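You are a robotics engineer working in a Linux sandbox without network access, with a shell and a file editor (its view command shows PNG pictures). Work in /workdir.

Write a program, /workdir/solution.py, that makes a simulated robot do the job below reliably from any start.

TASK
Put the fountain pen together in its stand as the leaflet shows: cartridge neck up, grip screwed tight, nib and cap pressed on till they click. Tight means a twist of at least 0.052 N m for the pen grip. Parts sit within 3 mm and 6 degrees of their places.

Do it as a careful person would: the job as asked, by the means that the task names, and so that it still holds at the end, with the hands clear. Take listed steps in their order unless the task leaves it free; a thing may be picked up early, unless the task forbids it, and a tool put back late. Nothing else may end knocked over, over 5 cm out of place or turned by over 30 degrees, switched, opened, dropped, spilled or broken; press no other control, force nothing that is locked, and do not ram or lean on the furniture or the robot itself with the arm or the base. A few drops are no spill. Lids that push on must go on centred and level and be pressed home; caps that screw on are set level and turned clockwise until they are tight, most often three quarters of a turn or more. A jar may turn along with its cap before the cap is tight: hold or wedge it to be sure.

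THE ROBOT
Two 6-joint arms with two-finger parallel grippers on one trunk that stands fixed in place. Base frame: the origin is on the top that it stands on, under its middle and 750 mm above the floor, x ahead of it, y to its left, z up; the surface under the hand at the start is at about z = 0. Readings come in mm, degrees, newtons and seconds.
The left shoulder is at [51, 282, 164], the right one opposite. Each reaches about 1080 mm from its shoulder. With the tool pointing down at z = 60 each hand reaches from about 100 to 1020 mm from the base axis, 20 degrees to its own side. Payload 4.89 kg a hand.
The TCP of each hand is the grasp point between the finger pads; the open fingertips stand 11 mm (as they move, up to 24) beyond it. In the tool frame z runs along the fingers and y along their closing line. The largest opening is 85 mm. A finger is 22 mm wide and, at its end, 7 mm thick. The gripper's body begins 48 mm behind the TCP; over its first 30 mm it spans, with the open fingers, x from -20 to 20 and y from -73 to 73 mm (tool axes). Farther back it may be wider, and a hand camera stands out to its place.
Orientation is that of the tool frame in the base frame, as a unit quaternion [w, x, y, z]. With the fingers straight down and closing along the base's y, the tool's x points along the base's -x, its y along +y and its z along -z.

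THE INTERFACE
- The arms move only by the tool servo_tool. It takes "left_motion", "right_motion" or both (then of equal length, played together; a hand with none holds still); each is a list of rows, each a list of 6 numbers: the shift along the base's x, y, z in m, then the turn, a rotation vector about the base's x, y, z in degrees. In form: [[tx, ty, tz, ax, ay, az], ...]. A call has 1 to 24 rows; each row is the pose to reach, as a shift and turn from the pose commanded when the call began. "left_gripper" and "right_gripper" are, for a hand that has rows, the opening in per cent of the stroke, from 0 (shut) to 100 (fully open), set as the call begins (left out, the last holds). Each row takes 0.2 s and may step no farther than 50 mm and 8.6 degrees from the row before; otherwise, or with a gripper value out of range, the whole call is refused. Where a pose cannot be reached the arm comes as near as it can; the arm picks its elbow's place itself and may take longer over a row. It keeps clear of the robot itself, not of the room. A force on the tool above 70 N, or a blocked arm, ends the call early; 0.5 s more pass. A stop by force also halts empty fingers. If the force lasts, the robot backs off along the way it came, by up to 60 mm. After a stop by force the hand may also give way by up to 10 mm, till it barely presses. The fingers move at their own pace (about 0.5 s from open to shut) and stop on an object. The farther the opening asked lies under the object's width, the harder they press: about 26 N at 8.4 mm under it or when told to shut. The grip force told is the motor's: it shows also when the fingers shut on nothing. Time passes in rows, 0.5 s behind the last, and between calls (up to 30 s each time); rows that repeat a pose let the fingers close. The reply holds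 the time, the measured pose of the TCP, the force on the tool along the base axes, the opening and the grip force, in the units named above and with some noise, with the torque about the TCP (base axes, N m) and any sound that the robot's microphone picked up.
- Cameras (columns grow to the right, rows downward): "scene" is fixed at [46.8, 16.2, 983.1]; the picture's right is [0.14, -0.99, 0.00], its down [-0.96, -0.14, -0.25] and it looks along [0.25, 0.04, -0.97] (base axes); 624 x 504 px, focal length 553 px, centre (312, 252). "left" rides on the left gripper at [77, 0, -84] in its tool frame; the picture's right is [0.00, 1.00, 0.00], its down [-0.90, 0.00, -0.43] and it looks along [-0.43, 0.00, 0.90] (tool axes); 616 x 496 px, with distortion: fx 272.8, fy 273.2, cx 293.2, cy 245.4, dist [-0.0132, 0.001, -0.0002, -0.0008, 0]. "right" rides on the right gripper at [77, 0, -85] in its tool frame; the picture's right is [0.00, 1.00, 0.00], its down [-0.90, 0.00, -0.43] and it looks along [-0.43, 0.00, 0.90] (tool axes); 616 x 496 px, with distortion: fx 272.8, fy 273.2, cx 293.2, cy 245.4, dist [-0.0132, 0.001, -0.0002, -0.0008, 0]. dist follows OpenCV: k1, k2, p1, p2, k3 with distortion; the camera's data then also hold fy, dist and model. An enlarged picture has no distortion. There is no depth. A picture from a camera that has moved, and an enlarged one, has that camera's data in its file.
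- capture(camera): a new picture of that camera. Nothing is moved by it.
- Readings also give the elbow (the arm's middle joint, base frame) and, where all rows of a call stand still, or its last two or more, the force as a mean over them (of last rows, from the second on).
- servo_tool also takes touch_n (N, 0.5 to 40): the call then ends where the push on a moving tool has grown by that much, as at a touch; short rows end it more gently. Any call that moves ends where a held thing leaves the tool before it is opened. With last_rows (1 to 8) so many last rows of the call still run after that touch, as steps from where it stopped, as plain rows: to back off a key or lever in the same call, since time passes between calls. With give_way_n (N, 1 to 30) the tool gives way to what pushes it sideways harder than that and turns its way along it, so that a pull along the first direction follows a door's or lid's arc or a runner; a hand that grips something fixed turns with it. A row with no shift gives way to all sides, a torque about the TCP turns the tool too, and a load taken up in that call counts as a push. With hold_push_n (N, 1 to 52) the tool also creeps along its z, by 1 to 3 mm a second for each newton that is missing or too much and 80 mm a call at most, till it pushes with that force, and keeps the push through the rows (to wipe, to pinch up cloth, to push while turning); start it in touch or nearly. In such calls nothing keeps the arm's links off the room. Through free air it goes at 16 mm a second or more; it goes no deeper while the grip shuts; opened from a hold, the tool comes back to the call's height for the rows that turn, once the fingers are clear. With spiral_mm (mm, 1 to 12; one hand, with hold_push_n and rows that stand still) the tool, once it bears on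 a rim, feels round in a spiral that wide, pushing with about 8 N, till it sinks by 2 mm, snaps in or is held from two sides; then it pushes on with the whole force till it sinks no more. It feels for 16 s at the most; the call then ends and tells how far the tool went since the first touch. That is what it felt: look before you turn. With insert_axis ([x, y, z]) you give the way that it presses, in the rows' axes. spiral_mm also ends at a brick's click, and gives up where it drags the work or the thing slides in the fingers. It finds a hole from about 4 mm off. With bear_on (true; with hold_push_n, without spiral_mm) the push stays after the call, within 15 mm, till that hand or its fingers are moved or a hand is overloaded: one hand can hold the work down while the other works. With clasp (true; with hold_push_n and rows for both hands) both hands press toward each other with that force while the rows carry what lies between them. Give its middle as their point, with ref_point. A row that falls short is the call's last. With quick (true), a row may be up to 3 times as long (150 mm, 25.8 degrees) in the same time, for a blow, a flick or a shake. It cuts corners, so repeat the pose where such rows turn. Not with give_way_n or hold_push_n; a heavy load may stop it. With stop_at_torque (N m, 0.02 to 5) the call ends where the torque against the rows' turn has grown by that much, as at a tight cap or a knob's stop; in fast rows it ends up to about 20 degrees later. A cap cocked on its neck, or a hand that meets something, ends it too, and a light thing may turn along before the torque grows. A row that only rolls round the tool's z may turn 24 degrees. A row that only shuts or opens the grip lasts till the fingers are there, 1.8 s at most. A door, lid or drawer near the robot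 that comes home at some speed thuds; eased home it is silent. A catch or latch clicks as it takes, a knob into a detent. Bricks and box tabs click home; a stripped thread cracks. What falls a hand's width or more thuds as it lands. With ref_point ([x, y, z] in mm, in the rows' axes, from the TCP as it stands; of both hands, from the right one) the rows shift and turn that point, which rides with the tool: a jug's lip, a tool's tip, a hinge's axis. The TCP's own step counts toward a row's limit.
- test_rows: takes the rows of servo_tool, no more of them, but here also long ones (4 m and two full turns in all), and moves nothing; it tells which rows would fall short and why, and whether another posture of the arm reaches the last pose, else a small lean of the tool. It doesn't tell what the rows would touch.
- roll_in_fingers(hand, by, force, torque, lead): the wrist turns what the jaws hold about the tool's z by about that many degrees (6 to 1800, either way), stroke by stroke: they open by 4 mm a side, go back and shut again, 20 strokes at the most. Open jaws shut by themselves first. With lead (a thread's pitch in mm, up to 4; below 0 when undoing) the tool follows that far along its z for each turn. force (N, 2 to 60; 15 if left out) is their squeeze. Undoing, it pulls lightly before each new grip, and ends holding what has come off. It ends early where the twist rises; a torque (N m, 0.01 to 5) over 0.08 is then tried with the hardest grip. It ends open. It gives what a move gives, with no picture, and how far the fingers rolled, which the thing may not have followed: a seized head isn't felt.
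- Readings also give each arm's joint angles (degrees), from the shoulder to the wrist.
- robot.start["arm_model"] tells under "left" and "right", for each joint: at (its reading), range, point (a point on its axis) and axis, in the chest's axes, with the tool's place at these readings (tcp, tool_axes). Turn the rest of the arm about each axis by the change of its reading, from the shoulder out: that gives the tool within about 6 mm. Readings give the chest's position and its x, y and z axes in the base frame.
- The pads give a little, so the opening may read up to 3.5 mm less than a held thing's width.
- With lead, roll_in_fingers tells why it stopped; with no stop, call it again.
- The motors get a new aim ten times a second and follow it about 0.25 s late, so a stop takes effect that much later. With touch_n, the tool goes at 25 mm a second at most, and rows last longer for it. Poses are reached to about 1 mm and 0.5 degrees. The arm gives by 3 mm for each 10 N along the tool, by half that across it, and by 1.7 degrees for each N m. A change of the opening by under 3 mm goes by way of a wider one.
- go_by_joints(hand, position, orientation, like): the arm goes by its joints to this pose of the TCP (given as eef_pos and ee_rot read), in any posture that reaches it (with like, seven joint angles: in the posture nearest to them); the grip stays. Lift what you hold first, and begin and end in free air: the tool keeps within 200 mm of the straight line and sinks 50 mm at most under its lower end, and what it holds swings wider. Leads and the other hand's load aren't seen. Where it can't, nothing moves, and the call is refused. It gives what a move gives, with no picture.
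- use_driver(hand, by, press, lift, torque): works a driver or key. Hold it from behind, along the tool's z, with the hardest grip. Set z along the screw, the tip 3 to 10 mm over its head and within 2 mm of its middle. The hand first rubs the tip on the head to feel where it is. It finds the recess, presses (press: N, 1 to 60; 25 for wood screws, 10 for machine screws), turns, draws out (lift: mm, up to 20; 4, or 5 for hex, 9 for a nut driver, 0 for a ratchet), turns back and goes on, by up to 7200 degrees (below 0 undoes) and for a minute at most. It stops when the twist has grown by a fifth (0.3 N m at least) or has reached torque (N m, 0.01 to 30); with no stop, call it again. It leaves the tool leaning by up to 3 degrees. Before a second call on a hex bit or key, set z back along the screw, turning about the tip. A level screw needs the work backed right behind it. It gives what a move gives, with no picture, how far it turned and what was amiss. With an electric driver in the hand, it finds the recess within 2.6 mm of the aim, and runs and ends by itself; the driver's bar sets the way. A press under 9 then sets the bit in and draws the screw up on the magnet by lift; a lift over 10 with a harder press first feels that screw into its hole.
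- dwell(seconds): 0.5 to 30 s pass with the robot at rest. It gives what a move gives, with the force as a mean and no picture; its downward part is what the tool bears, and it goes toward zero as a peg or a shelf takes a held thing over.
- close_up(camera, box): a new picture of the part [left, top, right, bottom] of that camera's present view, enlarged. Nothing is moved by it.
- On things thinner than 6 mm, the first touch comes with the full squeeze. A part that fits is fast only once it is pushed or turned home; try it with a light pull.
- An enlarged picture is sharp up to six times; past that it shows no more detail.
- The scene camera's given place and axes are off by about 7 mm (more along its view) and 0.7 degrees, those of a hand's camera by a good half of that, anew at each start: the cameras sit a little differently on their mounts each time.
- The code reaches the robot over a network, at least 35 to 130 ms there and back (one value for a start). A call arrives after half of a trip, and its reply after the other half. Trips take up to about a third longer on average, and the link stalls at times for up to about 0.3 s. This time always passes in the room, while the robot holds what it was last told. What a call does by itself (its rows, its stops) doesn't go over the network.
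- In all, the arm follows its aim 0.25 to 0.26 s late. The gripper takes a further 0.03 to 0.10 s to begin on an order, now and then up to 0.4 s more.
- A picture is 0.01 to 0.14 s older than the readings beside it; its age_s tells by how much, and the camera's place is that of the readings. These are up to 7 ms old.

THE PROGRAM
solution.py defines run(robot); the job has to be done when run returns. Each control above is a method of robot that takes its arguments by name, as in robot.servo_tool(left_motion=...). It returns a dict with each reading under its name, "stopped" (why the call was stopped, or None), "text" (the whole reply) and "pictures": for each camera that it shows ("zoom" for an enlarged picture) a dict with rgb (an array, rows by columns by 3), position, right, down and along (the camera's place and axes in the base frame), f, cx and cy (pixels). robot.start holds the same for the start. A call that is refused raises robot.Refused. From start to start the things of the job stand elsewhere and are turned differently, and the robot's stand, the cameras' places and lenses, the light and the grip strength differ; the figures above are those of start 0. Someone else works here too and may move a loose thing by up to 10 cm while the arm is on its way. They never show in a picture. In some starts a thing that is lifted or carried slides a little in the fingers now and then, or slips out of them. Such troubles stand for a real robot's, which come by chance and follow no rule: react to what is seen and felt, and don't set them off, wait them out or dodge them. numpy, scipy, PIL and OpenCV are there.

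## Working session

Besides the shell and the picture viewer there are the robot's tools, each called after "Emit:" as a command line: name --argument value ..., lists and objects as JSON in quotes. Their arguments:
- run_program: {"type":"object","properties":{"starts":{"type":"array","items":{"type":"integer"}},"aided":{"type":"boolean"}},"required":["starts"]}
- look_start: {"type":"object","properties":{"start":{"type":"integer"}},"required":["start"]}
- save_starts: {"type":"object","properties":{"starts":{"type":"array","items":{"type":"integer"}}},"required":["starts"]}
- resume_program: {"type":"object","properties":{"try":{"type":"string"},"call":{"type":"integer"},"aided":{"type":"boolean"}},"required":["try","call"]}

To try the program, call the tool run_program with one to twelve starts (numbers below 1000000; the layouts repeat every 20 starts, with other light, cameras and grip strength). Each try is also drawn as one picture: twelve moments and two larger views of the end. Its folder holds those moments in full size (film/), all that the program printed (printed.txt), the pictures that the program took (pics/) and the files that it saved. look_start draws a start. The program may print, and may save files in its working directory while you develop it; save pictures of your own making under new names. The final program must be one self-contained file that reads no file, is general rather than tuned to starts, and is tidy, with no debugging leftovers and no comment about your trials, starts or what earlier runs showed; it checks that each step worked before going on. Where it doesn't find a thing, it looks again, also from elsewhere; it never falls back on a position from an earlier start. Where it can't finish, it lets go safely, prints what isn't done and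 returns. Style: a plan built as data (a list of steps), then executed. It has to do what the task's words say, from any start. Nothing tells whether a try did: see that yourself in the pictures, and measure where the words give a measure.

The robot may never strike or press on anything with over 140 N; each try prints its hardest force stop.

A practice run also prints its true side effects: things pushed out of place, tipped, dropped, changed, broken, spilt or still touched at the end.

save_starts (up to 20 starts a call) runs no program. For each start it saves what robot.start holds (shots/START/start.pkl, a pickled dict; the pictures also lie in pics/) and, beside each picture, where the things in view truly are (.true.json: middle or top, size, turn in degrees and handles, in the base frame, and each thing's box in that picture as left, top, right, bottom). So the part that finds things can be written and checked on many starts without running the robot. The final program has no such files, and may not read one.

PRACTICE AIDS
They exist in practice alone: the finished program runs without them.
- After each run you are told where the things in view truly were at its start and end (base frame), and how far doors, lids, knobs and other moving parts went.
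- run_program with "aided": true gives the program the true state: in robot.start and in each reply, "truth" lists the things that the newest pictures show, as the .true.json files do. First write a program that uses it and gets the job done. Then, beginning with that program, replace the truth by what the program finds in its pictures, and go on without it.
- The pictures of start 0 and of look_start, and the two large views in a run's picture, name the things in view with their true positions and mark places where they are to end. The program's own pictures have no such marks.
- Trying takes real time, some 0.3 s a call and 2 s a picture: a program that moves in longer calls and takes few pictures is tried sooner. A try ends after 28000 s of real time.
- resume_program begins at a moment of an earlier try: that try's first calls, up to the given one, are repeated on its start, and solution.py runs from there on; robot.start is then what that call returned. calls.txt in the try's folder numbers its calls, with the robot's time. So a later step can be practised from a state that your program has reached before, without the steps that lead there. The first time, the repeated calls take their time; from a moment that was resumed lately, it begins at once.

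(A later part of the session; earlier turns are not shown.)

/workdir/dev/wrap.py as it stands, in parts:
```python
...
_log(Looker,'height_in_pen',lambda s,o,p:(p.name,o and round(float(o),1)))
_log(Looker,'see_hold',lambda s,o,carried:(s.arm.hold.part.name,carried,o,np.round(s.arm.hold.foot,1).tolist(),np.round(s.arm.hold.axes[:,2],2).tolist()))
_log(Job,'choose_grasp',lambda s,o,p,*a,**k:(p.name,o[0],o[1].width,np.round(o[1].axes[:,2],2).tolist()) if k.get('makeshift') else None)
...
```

```bash
cd /workdir; cat src/80_job.py; cat src/75_looking.py
```

```text
# ---------------------------------------------------------------- the job

TIGHT = 0.052       # N m; the least twist that counts as tight
SET_OVER = {BARREL: 0.5, CARTRIDGE: 0.0, GRIP: 3.0, NIB: 3.0, CAP: 3.0}    # how far over its seat a part is set


class Job(Looker):
    def __init__(self, robot):
        super().__init__(robot)
        self.setbacks = Counter()   # how often an arm has failed to take a part

    # ---- taking a part and letting it go

    def grasps(self, part, origin, axes):
        """The ways to hold a standing part from above, with how much each is to be avoided."""
        if part.shape.hexagon:
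            turns = np.arange(30, 390, 60)
        else:
            turns = np.add.outer([90, 270], around(0, 30, 15) if part is CAP else np.arange(-90, 90, 10)).ravel()
        for by, higher in itertools.product(turns, {BARREL: (0, 12), GRIP: (0, 5)}.get(part, (0,))):
            tcp = origin + (part.hold + higher) * axes[:, 2]
            hidden_front = abs(wrap(by - 90)) / 30 + abs(wrap(by - 90, 180)) / 15 if part.shape.lines else 0
            yield Hold.of(part, (origin, axes), tcp, pointing_down(bearing(axes[:, 0]) + by)), higher / 2 + hidden_front

    def makeshift_grasps(self, part, origin, axes):
        """The ways to hold a part that lies, or stands close by another, with the pads' lower edges.
        Held aslant it can be stood up; held otherwise it can only be laid down elsewhere."""
        along, length = axes[:, 2], part.shape.length

        def pinch(point, closing, over, lean, tip, cost):
            """The two holds in which the pads' lowest edge or corner is under this point of the part's axis."""
            ahead = turn(lean * closing) @ -over
            rear = np.cross(closing, ahead) * np.sign(np.cross(closing, ahead) @ -over) * (lean != 0)
            tcp = point - (part.width / 2 - 1.2) * over - tip * ahead - 11 * rear
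            return [(Hold.of(part, (origin, axes), tcp, axes_from(way * closing, ahead)), cost) for way in (1, -1)]

        upright = is_upright(axes)
        sides = heading(bearing(axes[:, 0]) + np.arange(0, 360, 60)) if upright else [unit(np.cross(UP, along))]
        for side, lean in itertools.product(sides, (30, 45, 60)):
            yield from pinch(origin + (part.hold - TIP + 5.5) * along, side, np.cross(along, side), lean, TIP,
                             abs(lean - 45) / 10)
        if upright:
            return
        side, over = sides[0], np.cross(along, sides[0])
        for share, lean in ((0.45, 0), (0.15, 0), (0.75, 0), (0.45, -35)):
            yield from pinch(origin + share * length * along, side, over, lean, TIP, 30)
        by_ends = [(*offsets, 0) for offsets in itertools.product((0, 8, -8), repeat=2)] + [(0, 0, 35), (0, 0, -35)]
        for at_foot, at_top, lean in by_ends:
            span = length * along + (at_top - at_foot) * side
            yield from pinch(origin + at_foot * side + span / 2, unit(span), over, lean, tip_length(length),
                             35 + (abs(at_foot) + abs(at_top) + abs(at_top - at_foot) + abs(lean)) / 6)

    def seats(self, hand, hold):
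        """The tool's poses with the held part in its seat, turned each way that fits, and their clearance."""
        part = hold.part
        turns = np.arange(0, 360, 15.0 if part in (CARTRIDGE, GRIP) else 60.0)
        tcp, axes = hold.tool_for(*standing(self.goal(hold))(self.bench.stand + np.outer(turns, [0, 0, 1])))
        gaps = [self.room(hand, tcp + z * UP, axes, part.width + SPREAD, PARTS) for z in (-3, 50, 100)]
        return turns, tcp, axes, np.minimum.reduce(gaps)

    @staticmethod
    def goal(hold):
        """The height to which a part's foot is lowered; for the cartridge, the fingers stay over the barrel."""
        part = hold.part
        if part is not CARTRIDGE:
            return part.seat_z + SET_OVER[part]
        return max(part.seat_z, part.entry_z + 2.5 + TIP - np.linalg.norm(hold.foot))

    def may_handle(self, hand, part):
        """Whether an arm can swing in and out past the pen, with this part on it, without its shoulder brushing it."""
        return (part.seat_z + part.shape.length < SHOULDER_UNDERSIDE
                or level_distance(shoulder_of(hand), self.bench.stand) > SHOULDER_SWEEP)

    def room_to_take(self, hand, hold, pose, spread):
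        """The least clearance of the open hand on its way down to a part at this pose."""
        tcp, axes = hold.tool_for(*pose)
        without = PARTS if hold.part in self.bench.in_pen else [hold.part]
        return self.room(hand, tcp + np.outer([0, 20, 45, 90], UP), np.array([axes] * 4),
                         hold.width + spread, without).min()

    def choose_grasp(self, part, origin, axes, hands=HANDS, makeshift=False):
        """The arm and the hold that leave the most room, at the part and if possible where it goes."""
        grasps = list((self.makeshift_grasps if makeshift else self.grasps)(part, origin, axes))
        spread, least = (TIGHT_SPREAD, -3.5) if makeshift else (SPREAD, ROOM)
        options = []
        for hand in filter(lambda hand: self.may_handle(hand, part), hands):
            at_seat = None if makeshift else self.seats(hand, grasps[0][0])[-1].max()
            for hold, cost in grasps:
                if (gap := self.room_to_take(hand, hold, (origin, axes), spread)) > least:
                    after = self.free_places(hand, hold)[-1].max() if makeshift else at_seat
                    cost += abs(roll_of(hand, *hold.tool_for(origin, axes))) / 80
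                    cost += 8 * self.setbacks[hand, part] + 10 * (hand != self.arm.hand)
                    options.append((min(gap, 12) + (min(after, 15) if after > ROOM else -70) - cost, hand, hold))
        if not options:
            raise Missed(f"there is no room to take hold of the {part.name}")
        return max(options, key=lambda option: option[0])[1:]

    def take(self, part):
        """Grips a standing part from above."""
        bench = self.bench
        hand, hold = self.choose_grasp(part, *bench.pose_of(part))
        self.setbacks[hand, part] += 1
        self.use(hand)
        arm = self.arm
        self.travel(self.over(*hold.tool_for(*bench.pose_of(part))), part.width + SPREAD)
        if part in bench.in_pen:
            self.height_in_pen(part)
        for _ in range(3):
            if (pose := self.see(part, 9)) is None:
                bench.forget(part)
                raise Missed(f"the {part.name} is not where it was")
            bench.note(part, pose)
            hold = self.choose_grasp(part, *pose, hands=[hand])[1]
            tcp, axes = hold.tool_for(*pose)
            turned = angle_between(axes[:, 0], arm.axes[:, 0])
            self.travel((np.r_[tcp[:2], arm.tcp[2]], axes))
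            if turned < 35 or not part.shape.lines:
                break
        arm.follow([(tcp + (part.shape.length - part.hold + TIP + 6) * UP, axes)], step=20.0)
        self.reach_down(tcp)
        if (pose := self.see(part, 4)) is None:
            raise Missed(f"the {part.name} is not between the fingers")
        arm.settle(hold.tool_for(*pose)[0])
        self.close_on(part, pose)
        self.setbacks[hand, part] -= 1

    def reach_down(self, tcp):
        arm = self.arm
        if arm.shift(tcp + UP - arm.tcp, step=5.0, touch_n=6) and arm.tcp[2] > tcp[2] + 2:
            raise Missed("the fingers met something on their way down")

    def close_on(self, part, pose):
        arm = self.arm
        arm.play([[0.0] * 6] * 5, opening=0)
        hold = Hold.of(part, pose, *arm.pose)
        if not -2.8 < arm.opening - hold.width < 3.6:
            raise Missed(f"the fingers shut to {arm.opening:.1f} mm, which is not the {part.name}'s width")
        arm.hold, arm.gripped = hold, arm.opening

    def take_makeshift(self, part):
        """Picks up a part that lies or is hemmed in, with a squeeze too light to shoot it off the pads' edges."""
        pose = self.bench.pose_of(part)
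        hand, hold = self.choose_grasp(part, *pose, makeshift=True)
        self.setbacks[hand, part] += 1
        self.use(hand)
        arm, (tcp, axes) = self.arm, hold.tool_for(*pose)
        spread = SPREAD if self.room_to_take(hand, hold, pose, SPREAD) > ROOM else TIGHT_SPREAD
        self.travel(self.over(tcp, axes), hold.width + spread)
        self.bench.forget(part)
        arm.follow([(tcp + 25 * UP, axes)], step=20.0)
        arm.settle(tcp + 22 * UP, tolerance=0.8)
        self.reach_down(tcp + UP)
        arm.settle(tcp)
        self.close_on(part, pose)
        arm.set_opening(min(arm.opening, hold.width) - 4.5)
        self.setbacks[hand, part] -= 1
        self.rise()

    def stands_free(self, part):
        origin, axes = self.bench.pose_of(part)
        with contextlib.suppress(Missed):
            return is_upright(axes) and bool(self.choose_grasp(part, origin, axes))
        return False

    def fetch(self, part):
        """Gets a part into the fingers, straight; one that lies or is hemmed in is first stood on a free place."""
        for _ in range(3):
            if part in self.bench.loose and not self.stands_free(part):
                self.take_makeshift(part)
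                self.set_down()
        self.take(part)
        self.see_hold(carried=False)
        self.bench.forget(part)
        self.rise()

    def let_go(self):
        arm = self.arm
        arm.hold = None
        if arm.reading("finger_force") > 2 or arm.opening < 15:
            arm.set_opening(arm.opening + SPREAD)
        self.rise()

    def free_places(self, hand, hold):
        """The tool's poses with the held part on free places of the table, best first, and their clearance."""
        spots = grid(np.arange(130, 400, 25.0), np.arange(-250, 251, 25.0), [0.0])
        free = np.minimum.reduce([obstacle(spots + 15 * UP) for obstacle in self.bench.obstacles()])
        spots = spots[np.argsort(np.linalg.norm(spots - [240, 0, 0], axis=1) / 10 - np.minimum(free, 60))[:20]]
        feet, frames = standing(0)(np.array([[x, y, yaw] for x, y, _ in spots for yaw in range(0, 360, 20)]))
        part, gaps = hold.part, []
        if hold.axes[2, 2] > -0.3:      # it is laid down, where there is room to take it aslant
            frames = frames @ axes_from(UP, heading(0.0)) @ axes_from(-unit(hold.axes[2] * [1, 1, 0]), UP).T
            feet = feet + part.width / 2 * UP - part.shape.length / 2 * frames[..., 2]
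            aslant = sorted(self.makeshift_grasps(part, feet[0], frames[0]), key=lambda grasp: grasp[1])[:2]
            gaps.append(np.maximum(*(self.room(hand, *later.tool_for(feet, frames), part.width + SPREAD)
                                     for later, _ in aslant)))
        tcp, axes = hold.tool_for(feet, frames)
        gaps += [self.room(hand, tcp + z * UP, axes, hold.width + SPREAD) for z in (0, 45, 110)]
        return tcp, axes, np.minimum.reduce(gaps)

    def set_down(self):
        """Puts the held part on a free place of the table."""
        arm, bench, hold = self.arm, self.bench, self.arm.hold
        tcp, axes, gaps = self.free_places(arm.hand, hold)
        best = np.argmax(np.minimum(gaps, 12) - np.arange(len(gaps)) / 200 - abs(roll_of(arm.hand, tcp, axes)) / 200)
        if gaps[best] < ROOM:
            raise Trouble(f"there is no room to set the {hold.part.name} down")
        self.travel(self.over(tcp[best], axes[best]))
        arm.follow([(tcp[best] + 20 * UP, axes[best])], step=12.0)
        if arm.shift(-24 * UP, step=1.0, touch_n=2.5):
            arm.shift(UP)
        bench.loose[hold.part] = hold.pose(np.r_[arm.tcp[:2], tcp[best, 2]], axes[best])
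        self.let_go()

    # ---- the steps

    def put_in(self, part):
        """Fetches a part and lowers it into the stand or onto the pen."""
        bench = self.bench
        if part in bench.in_pen:
            return
        self.link.clicked = False
        self.fetch(part)
        arm = self.arm
        turns, tcp, axes, gaps = self.seats(arm.hand, arm.hold)
        if gaps.max() < ROOM:
            raise Trouble(f"the {arm.hand} arm has no room at the stand")
        best = np.argmax(np.minimum(gaps, 14) - abs(roll_of(arm.hand, tcp, axes)) / 60
                         + 8 * (gaps > 4) * (NIB in bench.in_pen and turns == bench.in_pen[NIB][0]))
        mouth = bench.mouth()
        self.travel(self.over(tcp[best] + (mouth + 34 - self.goal(arm.hold)) * UP, axes[best]))
        centre = self.see_mouth(part)
        self.see_hold(carried=True)
        arm.follow([arm.hold.tool_for(*standing(mouth + 9)([*centre, bench.stand[2] + turns[best]]))], step=12.0)
        self.feel_in(centre, mouth)
        self.see_stand()
        bench.in_pen[part] = turns[best], 0.0

    def feel_in(self, centre, mouth):
        """Lowers the held part to its goal.  Where it meets a rim, it is lifted and set down again
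        a little to the side, in a widening pattern."""
        arm, part, goal = self.arm, self.arm.hold.part, self.goal(self.arm.hold)
        for gain, z in zip((1, 0.5, 0.35), np.linspace(mouth + 6, max(part.entry_z + 2.5, goal), 3)):
            arm.shift(np.r_[gain * (centre - arm.foot[:2]), min(z - arm.foot[2], -1)], step=3.0, touch_n=4)
        aim = centre
        for tap in range(30):
            for _ in range(5):
                left = arm.foot[2] - goal
                if left < 1 or arm.shift(-min(left, 24) * UP, step=1.0, touch_n=8 if part is BARREL else 3):
                    break
            if (left := arm.foot[2] - goal) < 2:
                return
            last, aim = aim, centre + 0.3 * np.sqrt(tap) * heading(137.5 * tap)[:2]
            aside = 0.35 * (last - arm.foot[:2]) + aim - last
            arm.play([[0, 0, 0.002, 0, 0, 0], [*map(float, aside / 1000), 0.0025, 0, 0, 0]])
        self.rise()
        self.see_hold(carried=True, lean=20)
        raise Trouble(f"the {part.name} stopped {left:.0f} mm short of its place")

    def hold_in_pen(self, part):
        """Takes hold of a part on the pen again, if it has been let go."""
        if self.arm.hold is None:
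            self.take(part)

    def leave(self, part):
        """Lets go of a part in the pen and checks by sight that it is in its seat."""
        bench = self.bench
        if self.arm.hold:
            self.let_go()
        elif not self.hover_near(bench.stand):
            raise Trouble("the camera cannot be brought over the stand")
        height = self.height_in_pen(part)
        if height is None and self.hover_near(bench.stand, bearing(self.arm.axes[:, 1])):
            height = self.height_in_pen(part)
        if height is None:
            bench.forget(part)
            raise Missed(f"the {part.name} is not to be seen in its place")
        if height > 4:
            pose = bench.pose_of(part)
            bench.forget(part)
            bench.loose[part] = pose
            raise Trouble(f"the {part.name} stands {height:.0f} mm too high")

    def stroke(self):
        """The wrist's rolls between which the hand can turn freely over the pen, in clockwise order."""
< truncated lines 286-456 >
....rgb.mean(2).astype(np.float32), (0, 0), 1)
    left, middle, right = np.log(sample(light, view.project(points)[None])[0] + 6)
    return side * ((left + right) / 2 - middle - 0.17)


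class Looker(Mover):
    """Keeps what is known of the table up to date with the hand cameras."""

    def use(self, hand):
        self.switch_to(hand)
        if not self.arm.mount.calibrated:
            self.calibrate()

    def overview(self, point=None, radius=None):
        balls = [arm.balls() for arm in self.arms.values()] + [beads(*part) for part in TRUNK]
        return Overview(self.arm.look(point, radius), np.vstack(balls))

    def lost(self):
        """The parts whose place is not known."""
        hold = self.arm.hold
        return [part for part in PARTS if self.bench.pose_of(part) is None and not (hold and hold.part is part)]

    def survey(self):
        """Finds the leaflet, the stand, the rack and the lost parts, from more places if need be."""
        bench, overviews, missing = self.bench, [], "leaflet"
        self.rise()
        for stops in SURVEYS:
            for x, y, z, lean in stops:
                with contextlib.suppress(NoWay):
                    tcp = np.array([x, y, z + 40.0 * bool(self.arm.hold)])
                    self.travel((tcp, turn([0, lean, 0]) @ pointing_down(0)))
                    overviews.append(self.overview())
            leaflet = find_leaflet(overviews) if overviews else None
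            if leaflet is None:
                continue
            bench.leaflet = leaflet
            table = [overview.without([bench.leaflet_hull()]) for overview in overviews]
            stand, rack = find_stand(table), find_rack(table, None if bench.rack is None else bench.rack[2])
            if stand is None or rack is None:
                missing = "stand" if stand is None else "rack"
                continue
            if bench.stand is not None:
                stand[2] = bench.stand[2] + wrap(stand[2] - bench.stand[2], 60)
            bench.stand, bench.rack = stand, rack
            if not self.arm.mount.calibrated:
                self.calibrate()
                bench.rack = rack if (again := find_rack(table, rack[2])) is None else again
            for part in self.lost():
                if not (self.find_in_rack(part) or self.find_in_pen(part) or self.find_loose(part, table)):
                    missing = part.name
                    break
            else:
                bench.stale, bench.lost_near = False, None
                return
        raise Trouble(f"the {missing} is not to be seen")

    def likely_spots(self, part, overviews):
        """The places where a loose part may be: first those round where one went missing."""
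        bench, closer = self.bench, []
        if bench.lost_near is not None:
            for _ in range(3):
                if self.hover_near(bench.lost_near, bearing(-self.arm.axes[:, 0]) + 120, height=90):
                    overview = self.overview(bench.lost_near, 130)
                    closer.append(overview.without([bench.leaflet_hull(), *bench.part_hulls()]))
        if closer:
            x, y, _ = bench.lost_near
            yield search([overview.view for overview in closer], part.shape, lambda at: standing(bench.ground(at))(at),
                         (around(x, 100, 1), around(y, 100, 1), [0]), blur=1.5)
            yield from find_spots(closer, [bench.ground(TABLE)[..., None] + z for z in (3, 6, 10)], 8)
        table = [overview.without(bench.holder_hulls() + bench.part_hulls()) for overview in overviews]
        yield from find_spots(table, (6, 14, 22, 30), 6)

    def find_loose(self, part, overviews):
        """Looks closely at the likely spots for a part that stands, lies or leans there."""
        bench, shape = self.bench, part.shape
        for spot in self.likely_spots(part, overviews):
            beside = [bearing(origin - spot) for _, origin, _ in bench.placed() if level_distance(origin, spot) < 50]
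            if not self.hover_near(spot, *beside[:1]):
                continue
            view = self.arm.look(spot + (bench.ground(spot) + 15) * UP, shape.length + 8)
            fits = [self.fit_standing(view, part, *standing(z)(spot), 14) for z in bench.levels(spot, 12)]
            for fit in fits:
                fit.support *= min(abs(bench.levels(fit.origin, 3) - fit.origin[2])) < 2 and bench.is_free(part, fit)
            fit = max(fits, key=lambda fit: fit.support)
            if fit.support < 0.7:
                levels = bench.levels(spot, 36)
                rests = [(z + part.width / 2, 0) for z in levels]
                rests += [(part.width / 2 + 0.19 * shape.length, slope) for slope in (-22, 22) if len(levels) > 1]
                fits = [self.fit_lying(view, part, spot + z * UP, slope) for z, slope in rests]
                fits = sorted((fit for fit in fits if bench.is_free(part, fit)), key=lambda fit: -fit.support)
                if fits and fits[0].support > max(fit.support, 0.4):
                    fit = self.look_at_ends(view, part, fits[:3])
            if fit.support > SURE and bench.is_free(part, fit):
                bench.loose[part] = fit.origin, fit.axes
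                return True
        return False

    def fit_lying(self, view, part, spot, slope):
        """Finds a part that lies through this spot, with its middle at the spot's height."""
        shape, covers, half = part.shape, self.covers(part), part.shape.length / 2
        _, across, yaw = search([view], shape, lying(spot, shape.length, slope), (
            around(0, half, 2), around(0, 9, 1.3), around(0, 180, 4)), covers, 1.2 * view.pixels_per_mm(spot))
        placement = lying(spot + across * heading(yaw - 90), shape.length, slope)
        origin, axes = placement(search([view], shape, placement, (
            around(0, half, 0.7), around(0, 2, 0.5), np.r_[around(yaw, 3, 1), around(yaw + 180, 3, 1)]), covers))
        placement = near(origin, axes, half, axes[:, 1])
        rough = search([view], shape, placement, (
            [0], around(0, 0.6, 0.3), around(0, 1, 0.5), [0], [0], spins(shape, 180, 10)), covers)
        return refine([view], shape, placement, rough, (0.3, 2, 2, 3, 1, 3), covers)

    def look_at_ends(self, view, part, fits):
        """Looks at a lying part from both ends, to tell its height and which end is its top."""
        shape, covers, views, half = part.shape, self.covers(part), [view], part.shape.length / 2
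        axis = fits[0].axes[:, 2]
        middle = fits[0].origin + half * axis
        for outward in (axis, -axis):
            if self.hover_near(middle + (half + 40) * outward, bearing(-outward)):
                views.append(self.arm.look(middle, half + 20))

        def refitted(fit, flip):
            axes = fit.axes @ turn([flip, 0, 0])
            origin = fit.origin + half * (fit.axes[:, 2] - axes[:, 2])
            placement = near(origin, axes, half, np.cross(axes[:, 2], UP))
            fit = refine(views, shape, placement, np.zeros(6), (5, 3, 3, 3, 8, 5), covers, (16, 8, 4, 3, 2))
            fit.support = np.average(
                [refine([one], shape, placement, fit.values, np.ones(6), covers, (4, 2)).support for one in views],
                weights=[1 + len(visible_contour(one, shape, fit.origin, fit.axes, covers)[0]) for one in views])
            return fit

        fit = max((refitted(fit, flip) for fit in fits for flip in (0, 180)), key=lambda fit: fit.support)
        if part is BARREL and sum(bore_is_on_top(one, fit, shape) for one in views[1:]) < 0:
            return refitted(fit, 180)
        return fit

    def find_in_pen(self, part):
        bench = self.bench
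        if len(bench.in_pen) == PARTS.index(part):
            bench.in_pen[part] = 0.0, 0.0
            with contextlib.suppress(Trouble):
                if self.hover_near(bench.stand) and self.height_in_pen(part) is not None:
                    return True
            bench.forget(part)
        return False

    def find_in_rack(self, part):
        bench = self.bench
        bench.racked.append(part)
        if self.hover_near(bench.slot_of(part)[0]) and self.see(part, 6):
            return True
        bench.forget(part)
        return False

    def calibrate(self):
        """Looks at the stand from several sides and heights, and fits the camera's mount to its outline."""
        arm, bench, views = self.arm, self.bench, []
        rolls = np.arange(-160, 161, 10.0)
        for share, ahead, rise in ((0.5, 0, 60), (0.0, 45, 0), (0.25, 40, 110), (0.75, 20, 0), (1.0, 45, 110)):
            centre = np.tile(np.r_[bench.stand[:2], bench.highest() + 45 + rise], (len(rolls), 1))
            axes = tool_axes(arm.hand, centre, np.tile(-UP, (len(rolls), 1)), rolls)
            tcp = centre - ahead * axes[..., 0]
            free = np.flatnonzero(self.room(arm.hand, tcp, axes, 30) > 15)
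            if len(free):
                choice = free[round(share * (len(free) - 1))]
                with contextlib.suppress(NoWay):
                    self.travel((tcp[choice], axes[choice]), opening=30)
                    views.append(arm.look(np.r_[bench.stand[:2], STAND_TOP], 62))
        if len(views) < 3:
            raise Trouble(f"the {arm.hand} camera cannot be brought over the stand")
        arm.mount.error = np.zeros(6)
        arm.mount.offset = np.mean([v.given_place - v.pose[0] - v.pose[1] @ CAMERA_PLACE for v in views], axis=0)
        fit = refine(views, STAND, standing(0), bench.stand, (8, 8, 5), bench.covers(),
                     reaches=(40, 20, 10, 5, 3, 2), calibrate=True)
        if fit.support < 0.85:
            arm.mount.error = np.zeros(6)
            raise Missed("the stand's outline is not where it was seen before")
        bench.stand, arm.mount.calibrated = fit.values, True

    def covers(self, part=None):
        """The bodies that may hide this part, or the stand, from the camera."""
        hold = self.arm.hold
        held = [body(hold.part.shape.contains, *hold.pose(*self.arm.pose))] if hold and hold.part is not part else []
        return self.bench.covers(part) + held

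    def see_stand(self):
        """Checks from where the hand is that the stand has not been moved, and takes its exact place."""
        bench, covers, (x, y, yaw) = self.bench, self.covers(), self.bench.stand
        view = self.arm.look(np.array([x, y, STAND_TOP]), 62)
        fit = refine([view], STAND, standing(0), bench.stand, (4, 4, 4), covers, reaches=(16, 8, 3, 2))
        if fit.support < 0.8:
            rough = search([view], STAND, standing(0), (
                around(x, 5, 0.5), around(y, 5, 0.5), around(yaw, 30, 2)), covers)
            fit = max(fit, refine([view], STAND, standing(0), rough, (4, 4, 4), covers), key=lambda fit: fit.support)
        if fit.support < SURE:
            raise Missed("the stand is not where it was")
        bench.stand = fit.values

    def fit_standing(self, view, part, origin, axes, reach):
        """Finds a part within reach of this pose, at the same height; it may lean a little in a hole."""
        shape, covers = part.shape, self.covers(part)
        placement = near(origin, axes, shape.length, view.given_axes[:, 0])
        places = around(0, reach, 2.4 / view.pixels_per_mm(origin))
        rough = search([view], shape, placement, (places, places, [0], [0], [0], spins(shape, 20, 20)), covers)
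        rough = search([view], shape, placement, (
            around(rough[0], 0.6, 0.3), around(rough[1], 0.6, 0.3), [0], around(0, 3, 1) if origin[2] > 1 else [0],
            [0], spins(shape, 28 if part in self.bench.racked else 180)), covers)
        return refine([view], shape, placement, rough, (2, 2, 0.01, 0.5, 0.2, 5), covers)

    def see(self, part, reach):
        """The pose of a standing part, if it is within reach of where it was."""
        origin, axes = self.bench.pose_of(part)
        view = self.arm.look(origin + 0.6 * part.shape.length * UP, 32 + reach)
        fit = self.fit_standing(view, part, origin, axes, reach)
        return (fit.origin, fit.axes) if fit.support > SURE else None

    def see_mouth(self, part):
        """The middle of the opening that this part goes into or over."""
        self.see_stand()
        if part is BARREL:
            return self.bench.stand[:2]
        base = GRIP if part in (NIB, CAP) else BARREL
        if (pose := self.see(base, 3)) is None:
            raise Missed(f"the {base.name} is not to be seen in the stand")
        return (pose[0] + base.shape.length * pose[1][:, 2])[:2]

    def height_in_pen(self, part):
        """How far over its seat a part stands on the stand's axis, or None if it is not seen there."""
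        self.see_stand()
        bench, shape, covers = self.bench, part.shape, self.covers(part)
        spin = bench.in_pen[part][0]
        origin, axes = standing(part.seat_z)(bench.stand + [0, 0, spin])
        view = self.arm.look(origin + 0.7 * shape.length * UP, 36)
        placement = near(origin, axes, 0, view.given_axes[:, 0])
        rough = search([view], shape, placement, (
            [0], around(0, 1.5, 0.25), np.arange(-4, 12, 0.3), [0], [0], spins(shape, 28)), covers)
        fit = refine([view], shape, placement, rough, (0.1, 1, 2, 0.5, 0.2, 5), covers)
        if fit.support < SURE or fit.values[2] < -2.4:
            return None
        bench.in_pen[part] = spin, fit.values[2]
        return fit.values[2]

    def see_hold(self, carried, lean=2.0):
        """Measures how the part sits in the fingers.  They may have turned it as they shut;
        once it has been carried, it may also have slid in them, or tipped by up to `lean`."""
        arm, part = self.arm, self.arm.hold.part
        shape, covers, (origin, axes) = part.shape, self.covers(part), arm.hold.pose(*arm.pose)
        view = arm.look(origin + 0.55 * shape.length * axes[:, 2], 16 + 0.2 * shape.length)
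        placement = near(origin, axes, (arm.tcp + 14 * arm.axes[:, 2] - origin) @ axes[:, 2], arm.axes[:, 1])
        rough = search([view], shape, placement, (
            [0], around(0, 1, 0.25), np.arange(-30, 10, 0.4), [0], around(0, lean, 1), [0]) if carried else (
            around(0, 1.5, 0.25), around(0, 1.5, 0.25), [0], [0], [0], [0]), covers)
        rough = search([view], shape, placement, (
            *(around(x, 0.2, 0.2) for x in rough[:2]), *([x] for x in rough[2:5]), spins(shape, 44)), covers)
        slid = abs(rough[2]) > 1.4
        same, changed = (
            refine([view], shape, placement, start, (1, 1, slide, 0.7, 1 if carried else 0.1, 4), covers, (12, 6, 3, 2))
            for start, slide in ((np.zeros(6), 0.02), (rough * [1, 1, slid, 1, 1, 1], 2 if slid else 0.02)))
        values = (changed if changed.support > same.support + 0.03 else same).values
        if part is NIB and abs(values[5]) < 11:     # the fingers hide too much of it to show a small turn
            values[5] = 0
        arm.hold = Hold.of(part, placement(values), *arm.pose)
```

```bash
cd /workdir; sed -n 280,440p src/80_job.py; sed -n 1,20p src/75_looking.py
```

```text
            bench.forget(part)
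            bench.loose[part] = pose
            raise Trouble(f"the {part.name} stands {height:.0f} mm too high")

    def stroke(self):
        """The wrist's rolls between which the hand can turn freely over the pen, in clockwise order."""
        arm, rolls = self.arm, np.arange(160, -161, -5.0)
        tcp = np.tile(arm.tcp, (len(rolls), 1))
        axes = tool_axes(arm.hand, tcp, np.tile(-UP, (len(rolls), 1)), rolls)
        if turn_between(axes[0], axes[1])[2] > 0:
            rolls, axes = rolls[::-1], axes[::-1]
        free = self.gaps(arm.hand, tcp, axes, GRIP.width + 12, PARTS) > ROOM
        first = last = int(np.argmin(abs(rolls - arm.wrist_roll)))
        while first > 0 and free[first - 1]:
            first -= 1
        while last < len(rolls) - 1 and free[last + 1]:
            last += 1
        return rolls[first], rolls[last]

    def screw_tight(self, part):
        """Turns the grip clockwise, stroke by stroke, until the measured twist says that it is tight."""
        self.hold_in_pen(part)
        arm, (begin, end) = self.arm, self.stroke()
        if abs(end - begin) < 60:
            self.setbacks[arm.hand, part] += 3
            raise Trouble(f"the {arm.hand} hand has no room to turn the {part.name}")
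        sense, turned = np.sign(end - begin), 0.0
        place, axes = np.r_[arm.foot[:2], part.seat_z + 2], arm.hold.pose(*arm.pose)[1]
        tcp = place + part.hold * UP
        while turned < 1800:
            if (end - arm.wrist_roll) * sense < 40:
                arm.hold = None
                arm.set_opening(part.width + 12)
                arm.follow([(tcp, tool_axes(arm.hand, tcp, -UP, begin))])
                arm.settle(tcp)
                self.close_on(part, (place, axes))
            before, step = arm.wrist_roll, 10 if turned < 800 else 4
            by = min((end - before) * sense - 20, 165, 24 * step)
            stopped = arm.roll(by, step, hold_push_n=4, stop_at_torque=0.07)
            turned += (arm.wrist_roll - before) * sense
            if (stopped or arm.twist(2) > 0.7 * TIGHT) and self.tighten():
                return
        raise Trouble(f"the {part.name} does not get tight")

    def tighten(self):
        """Turns on in small steps to the thread's end, bearing down so that the stand stays put;
        tells whether the twist that it took is enough."""
        arm, twists = self.arm, []
        while len(twists) < 3 or len(twists) < 9 and np.mean(twists[-2:]) < 2 * TIGHT:
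            arm.roll(2, 1, hold_push_n=5)
            twists.append(arm.twist(3))
        if np.mean(twists[-3:]) < 1.3 * TIGHT:
            return False
        arm.roll(-7, 2)     # the barrel goes back to the middle of its play in the stand
        arm.shift(UP)
        return True

    def face_front(self, part):
        """Turns a part on the pen back to face its corner of the stand, if it has twisted in the fingers."""
        arm = self.arm
        self.see_hold(carried=False)
        origin, axes = arm.hold.pose(*arm.pose)
        error = wrap(bearing(self.bench.pose_of(part)[1][:, 0]) - bearing(axes[:, 0]))
        if abs(error) > 3:
            arm.follow([arm.hold.tool_for(origin + UP, turn(error * UP) @ axes)])

    def press_home(self, part):
        """Pushes the part down in small steps until it has clicked and bears on its seat."""
        self.hold_in_pen(part)
        arm, link, push = self.arm, self.link, 0.0
        for _ in range(16):
            if not link.clicked:
                self.face_front(part)
            arm.play([[0, 0, -0.0015, 0, 0, 0]] * 3)
            push = arm.reading("contact_force")[2]
            if push > (7 if link.clicked else 20) or arm.foot[2] < part.seat_z - 5:
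                break
        arm.shift(max(0.3 * push, 0.5) * UP)
        if not link.clicked:
            raise Trouble(f"the {part.name} did not click under a push of {push:.0f} N")

    def withdraw(self):
        self.rise()
        self.travel(swung_out(self.arm.hand, *PARKING[0]))

    # ---- when a step has not worked

    def recover(self):
        """Looks over the table again if something was missed, and gets the hand free."""
        bench, hold = self.bench, self.arm.hold
        if self.lost() and bench.lost_near is None:
            bench.lost_near = self.arm.tcp * [1, 1, 0]
        if hold is None or hold.part in bench.in_pen:
            self.let_go()
        self.rise()
        if bench.stale or self.lost():
            self.link.call("dwell", seconds=2)
            self.survey()
        if self.arm.hold:
            self.set_down()

    def give_up(self):
        """Sets down what is held and takes the hand away."""
        hold = self.arm.hold
        carrying = hold is not None and hold.part not in self.bench.in_pen
        for action in [self.rise, self.set_down] * carrying + [self.let_go, self.withdraw]:
            with contextlib.suppress(*FAILURES):
                action()


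@dataclass(frozen=True)
class Step:
    what: str
    action: object
    parts: tuple = ()


PLAN = [
    Step("lift the hands and swing the left arm aside", Job.clear_the_view),
    Step("find the stand, the rack and the parts", Job.survey),
    Step("stand the barrel in the stand", Job.put_in, (BARREL,)),
    Step("let go of the barrel and check it", Job.leave, (BARREL,)),
    Step("put the cartridge into the barrel, neck up", Job.put_in, (CARTRIDGE,)),
    Step("let go of the cartridge and check it", Job.leave, (CARTRIDGE,)),
    Step("set the grip on the barrel", Job.put_in, (GRIP,)),
    Step("screw the grip tight", Job.screw_tight, (GRIP,)),
    Step("let go of the grip and check it", Job.leave, (GRIP,)),
    Step("set the nib into the grip", Job.put_in, (NIB,)),
    Step("press the nib on till it clicks", Job.press_home, (NIB,)),
    Step("let go of the nib and check it", Job.leave, (NIB,)),
    Step("set the cap over the nib", Job.put_in, (CAP,)),
    Step("press the cap on till it clicks", Job.press_home, (CAP,)),
    Step("let go of the cap and check it", Job.leave, (CAP,)),
    Step("take the hands clear", Job.withdraw),
]
PATIENCE = 8        # how many troubles one part may give before the job is left unfinished


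def run(robot):
    job, troubles, index, troubled = Job(robot), Counter(), 0, False
    while index < len(PLAN):
        step = PLAN[index]
        try:
            if troubled and step.parts:
                job.recover()
            step.action(job, *step.parts)
            index, troubled = index + 1, False
        except FAILURES as trouble:
            print(f"Trying to {step.what}: {trouble}.")
            job.bench.stale |= isinstance(trouble, Missed)
            troubles[step.parts] += 1
            if troubles[step.parts] > PATIENCE:
                job.give_up()
                print("Not done: " + "; ".join(step.what for step in PLAN[index:]) + ".")
                return
            troubled = True
            if step.parts:
                index = next(k for k, other in enumerate(PLAN) if other.parts == step.parts)
    print("The pen is put together.")

# ---------------------------------------------------------------- looking

SURVEYS = (((300, 170, 380, -25), (300, 140, 330, 25.5), (300, -140, 330, 25.5)),   # x, y, z and lean of the tool
           ((300, 0, 420, -25), (230, 0, 360, 25.5), (330, 0, 400, 12)))


def spins(shape, reach, step=4):
    """The turns about its axis at which a shape is tried."""
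    return around(0, reach if shape.lines else min(reach, 30 * shape.hexagon), step)


def bore_is_on_top(view, fit, shape):
    """Above 0 if the end of a lying tube that faces the camera is its top and hollow, or its foot and shut."""
    axis, half = fit.axes[:, 2], shape.length / 2
    side = np.sign((view.eye - fit.origin) @ axis - half)
    points = fit.origin + (1 + side) * half * axis + np.outer([-6.8, 0, 6.8], unit(np.cross(axis, UP)))
    light = cv2.GaussianBlur(view.rgb.mean(2).astype(np.float32), (0, 0), 1)
    left, middle, right = np.log(sample(light, view.project(points)[None])[0] + 6)
    return side * ((left + right) / 2 - middle - 0.17)
```

```bash
cd /workdir; sed -i 's/lambda s,o,carried:/lambda s,o,carried,**k:/' dev/wrap.py; cat runs/033_start77/dbg.txt; python3 dev/calls.py 033_start77 20 60 barrel; cat dev/calls.py
```

```text
#25 t53 fit_standing grip [113.3, -85.9, 13.0] [0.03, -0.03, 1.0] 0.09
#27 t57 fit_standing grip [112.1, 169.9, 0.0] [0.0, -0.0, 1.0] 0.88
#29 t62 fit_standing barrel [106.1, -47.7, 5.0] [-0.0, -0.0, 1.0] 0.94
#33 t68 fit_standing barrel [106.2, -47.6, 5.0] [-0.0, -0.0, 1.0] 0.85
#38 t73 see_hold barrel False None [0.2, -0.2, 57.2] [0.0, 0.0, -1.0]
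#43 t79 see_hold barrel True None [0.1, 0.1, 57.2] [0.0, -0.0, -1.0]
20 r travel>follow [142.4, 91.7, 126.4] 144 30.5 [-0.4, -0.5, 0.2]  [106.0, -48.0, 38.0] 0 -85.0
21 r calibrate>look [142.4, 91.7, 126.4] 144 30.5   [106.0, -48.0, 38.0] 0 -85.0
22 r travel>follow [126.4, 48.7, 236.4] -136 30.5 [0.3, 0.0, 0.1]  [106.0, -48.0, 38.0] 0 -85.0
23 r calibrate>look [126.4, 48.7, 236.4] -136 30.5   [106.0, -48.0, 38.0] 0 -85.0
24 r travel>follow [96.4, -106.7, 123.3] -135 30.5 [0.1, -0.8, -0.1]  [106.0, -48.0, 38.0] 0 -85.0
25 r see>look [96.4, -106.7, 123.3] -135 30.5   [106.0, -48.0, 38.0] 0 -85.0
26 r travel>follow [100.5, 154.9, 125.3] -135 30.5 [-0.6, 0.2, -0.8]  [106.0, -48.0, 38.0] 0 -85.0
27 r find_loose>look [100.5, 154.9, 125.3] -135 30.5   [106.0, -48.0, 38.0] 0 -85.0
28 r travel>follow [105.5, -45.0, 117.8] 125 30.5 [1.2, 0.1, 0.0]  [106.0, -48.0, 38.0] 0 -85.0
29 r see>look [105.5, -45.0, 117.8] 125 30.5   [106.0, -48.0, 38.0] 0 -85.0
30 r travel>follow [106.9, -47.7, 117.7] 124 30.5 [-0.3, -0.9, 0.7]  [106.0, -48.0, 38.0] 0 -85.0
31 r take>follow [105.8, -47.4, 100.3] 124 30.5 [0.2, -0.1, 0.5]  [106.0, -48.0, 38.0] 0 -85.0
32 r reach_down>shift [106.6, -47.8, 63.6] 124 30.5 [0.2, 0.3, 0.1]  [106.0, -48.0, 38.0] 0 -85.0
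33 r see>look [106.6, -47.8, 63.6] 124 30.5   [106.0, -48.0, 38.0] 0 -85.0
34 r settle>shift [106.8, -47.9, 61.9] 124 30.5 [0.4, -0.5, -0.2]  [106.0, -48.0, 38.0] 0 -85.0
35 r settle>shift [106.8, -47.8, 62.0] 124 30.5 [0.6, 0.5, -0.2]  [106.0, -48.0, 38.0] 0 -85.0
36 r settle>shift [105.6, -47.7, 62.1] 124 30.5 [-0.3, 0.4, 0.9]  [106.0, -48.0, 38.0] 0 -85.0
37 r take>close_on [105.8, -47.6, 62.2] 124 14.9 [0.8, 0.0, 0.9]  [106.0, -48.0, 38.0] 0 -85.0
38 r see_hold>look [105.8, -47.6, 62.2] 124 14.9   [106.0, -48.0, 38.0] 0 -85.0
39 r rise>follow [106.1, -48.3, 93.2] 124 14.9 [0.5, -0.9, 0.7]  [106.0, -48.0, 69.0] 0 -85.0
40 r rise>follow [105.1, -47.9, 153.0] 124 14.9 [-0.5, 0.5, 0.0]  [105.0, -48.0, 129.0] 0 -85.0
41 r travel>follow [160.1, 80.1, 152.3] 84 14.9 [-0.2, 0.5, -0.1]  [160.0, 80.0, 128.0] 0 -125.0
42 r see_stand>look [160.1, 80.1, 152.3] 84 14.9   [160.0, 80.0, 128.0] 0 -124.0
43 r see_hold>look [160.1, 80.1, 152.3] 84 14.9   [160.0, 80.0, 129.0] 0 -124.0
44 r put_in>follow [160.2, 80.3, 97.1] 80 14.9 [0.3, 0.1, -0.4]  [160.0, 80.0, 73.0] 0 -129.0
45 r feel_in>shift [160.8, 80.8, 93.0] 80 14.9 [-0.2, -0.7, -0.2]  [161.0, 81.0, 69.0] 0 -129.0
46 r feel_in>shift [160.4, 80.0, 91.3] 80 14.9 [0.3, -0.3, -0.4]  [160.0, 80.0, 67.0] 0 -129.0
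47 r feel_in>shift [160.4, 80.1, 89.8] 80 14.9 [-1.1, -1.0, 0.3]  [160.0, 80.0, 66.0] 0 -129.0
48 r feel_in>shift [160.1, 80.7, 70.2] 80 14.7 [-0.6, -1.1, 1.2] row 24 (right hand): the force on the t [160.0, 80.0, 38.0] 0 -130.0
49 r put_in>feel_in [160.0, 80.6, 72.7] 80 14.7 [0.0, -0.1, -1.2]  [160.0, 80.0, 40.0] 0 -130.0
50 r feel_in>shift [160.1, 80.6, 70.3] 80 14.7 [0.0, -0.2, 0.9] row 6 (right hand): the force on the to [160.0, 80.0, 38.0] 0 -130.0
51 r put_in>feel_in [159.7, 80.8, 72.6] 80 14.7 [2.1, -0.6, -0.2]  [160.0, 80.0, 40.0] 0 -130.0
52 r feel_in>shift [159.9, 80.5, 70.2] 80 14.7 [0.5, 0.0, 0.3] row 7 (right hand): the force on the to [160.0, 80.0, 38.0] 0 -130.0
53 r put_in>feel_in [159.8, 80.1, 72.1] 80 14.7 [0.7, 0.7, -1.1]  [160.0, 79.0, 40.0] 0 -130.0
54 r feel_in>shift [159.9, 80.0, 70.1] 80 14.7 [-0.7, 0.3, 1.2] row 5 (right hand): the force on the to [160.0, 79.0, 38.0] 0 -130.0
55 r put_in>feel_in [160.3, 79.6, 73.4] 80 14.7 [-2.0, 0.7, -1.1]  [160.0, 78.0, 41.0] 0 -130.0
56 r feel_in>shift [160.3, 79.3, 70.4] 80 14.7 [-0.9, 0.3, 0.0] row 7 (right hand): the force on the to [160.0, 78.0, 38.0] 0 -130.0
57 r put_in>feel_in [159.9, 79.3, 72.6] 80 14.7 [-1.1, 0.8, 0.0]  [160.0, 78.0, 40.0] 0 -130.0
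58 r feel_in>shift [159.9, 79.5, 70.5] 80 14.7 [0.2, -0.3, -0.3] row 5 (right hand): the force on the to [160.0, 78.0, 38.0] 0 -130.0
59 r put_in>feel_in [160.1, 79.4, 72.6] 80 14.7 [-3.1, 0.6, 0.3]  [160.0, 78.0, 40.0] 0 -130.0
60 r feel_in>shift [160.2, 79.5, 70.2] 80 14.7 [-0.7, -0.2, 0.4] row 6 (right hand): the force on the to [160.0, 78.0, 38.0] 0 -130.0
# calls.py RUN a b part [hand]
exec(open('/workdir/dev/dl.py').read())
L=load(sys.argv[1]); a,b,n=int(sys.argv[2]),int(sys.argv[3]),sys.argv[4]
for e in L:
    if a<=e['n']<=b:
        h=e['kw'].get('camera') or ('left' if 'left_motion' in e['kw'] else 'right')
        r=e['rep']; p=e['pose'][h]; R=q2R(p[1]); t=truth(e).get(n,{})
        st=[s for s in e['stack'] if s not in('run','play','call','f','picture','<module>','_f','_travel')]
        print(e['n'],h[0],'>'.join(st[-2:]),p[0],round(bearing(-R[:,0])),p[2],r.get(h+'_contact_force') or '',(r.get('stopped') or '')[11:50],*[l[:30] for l in r['text'].splitlines() if l.startswith('heard')],t.get('centre'),t.get('tilt'),t.get('yaw'))
```

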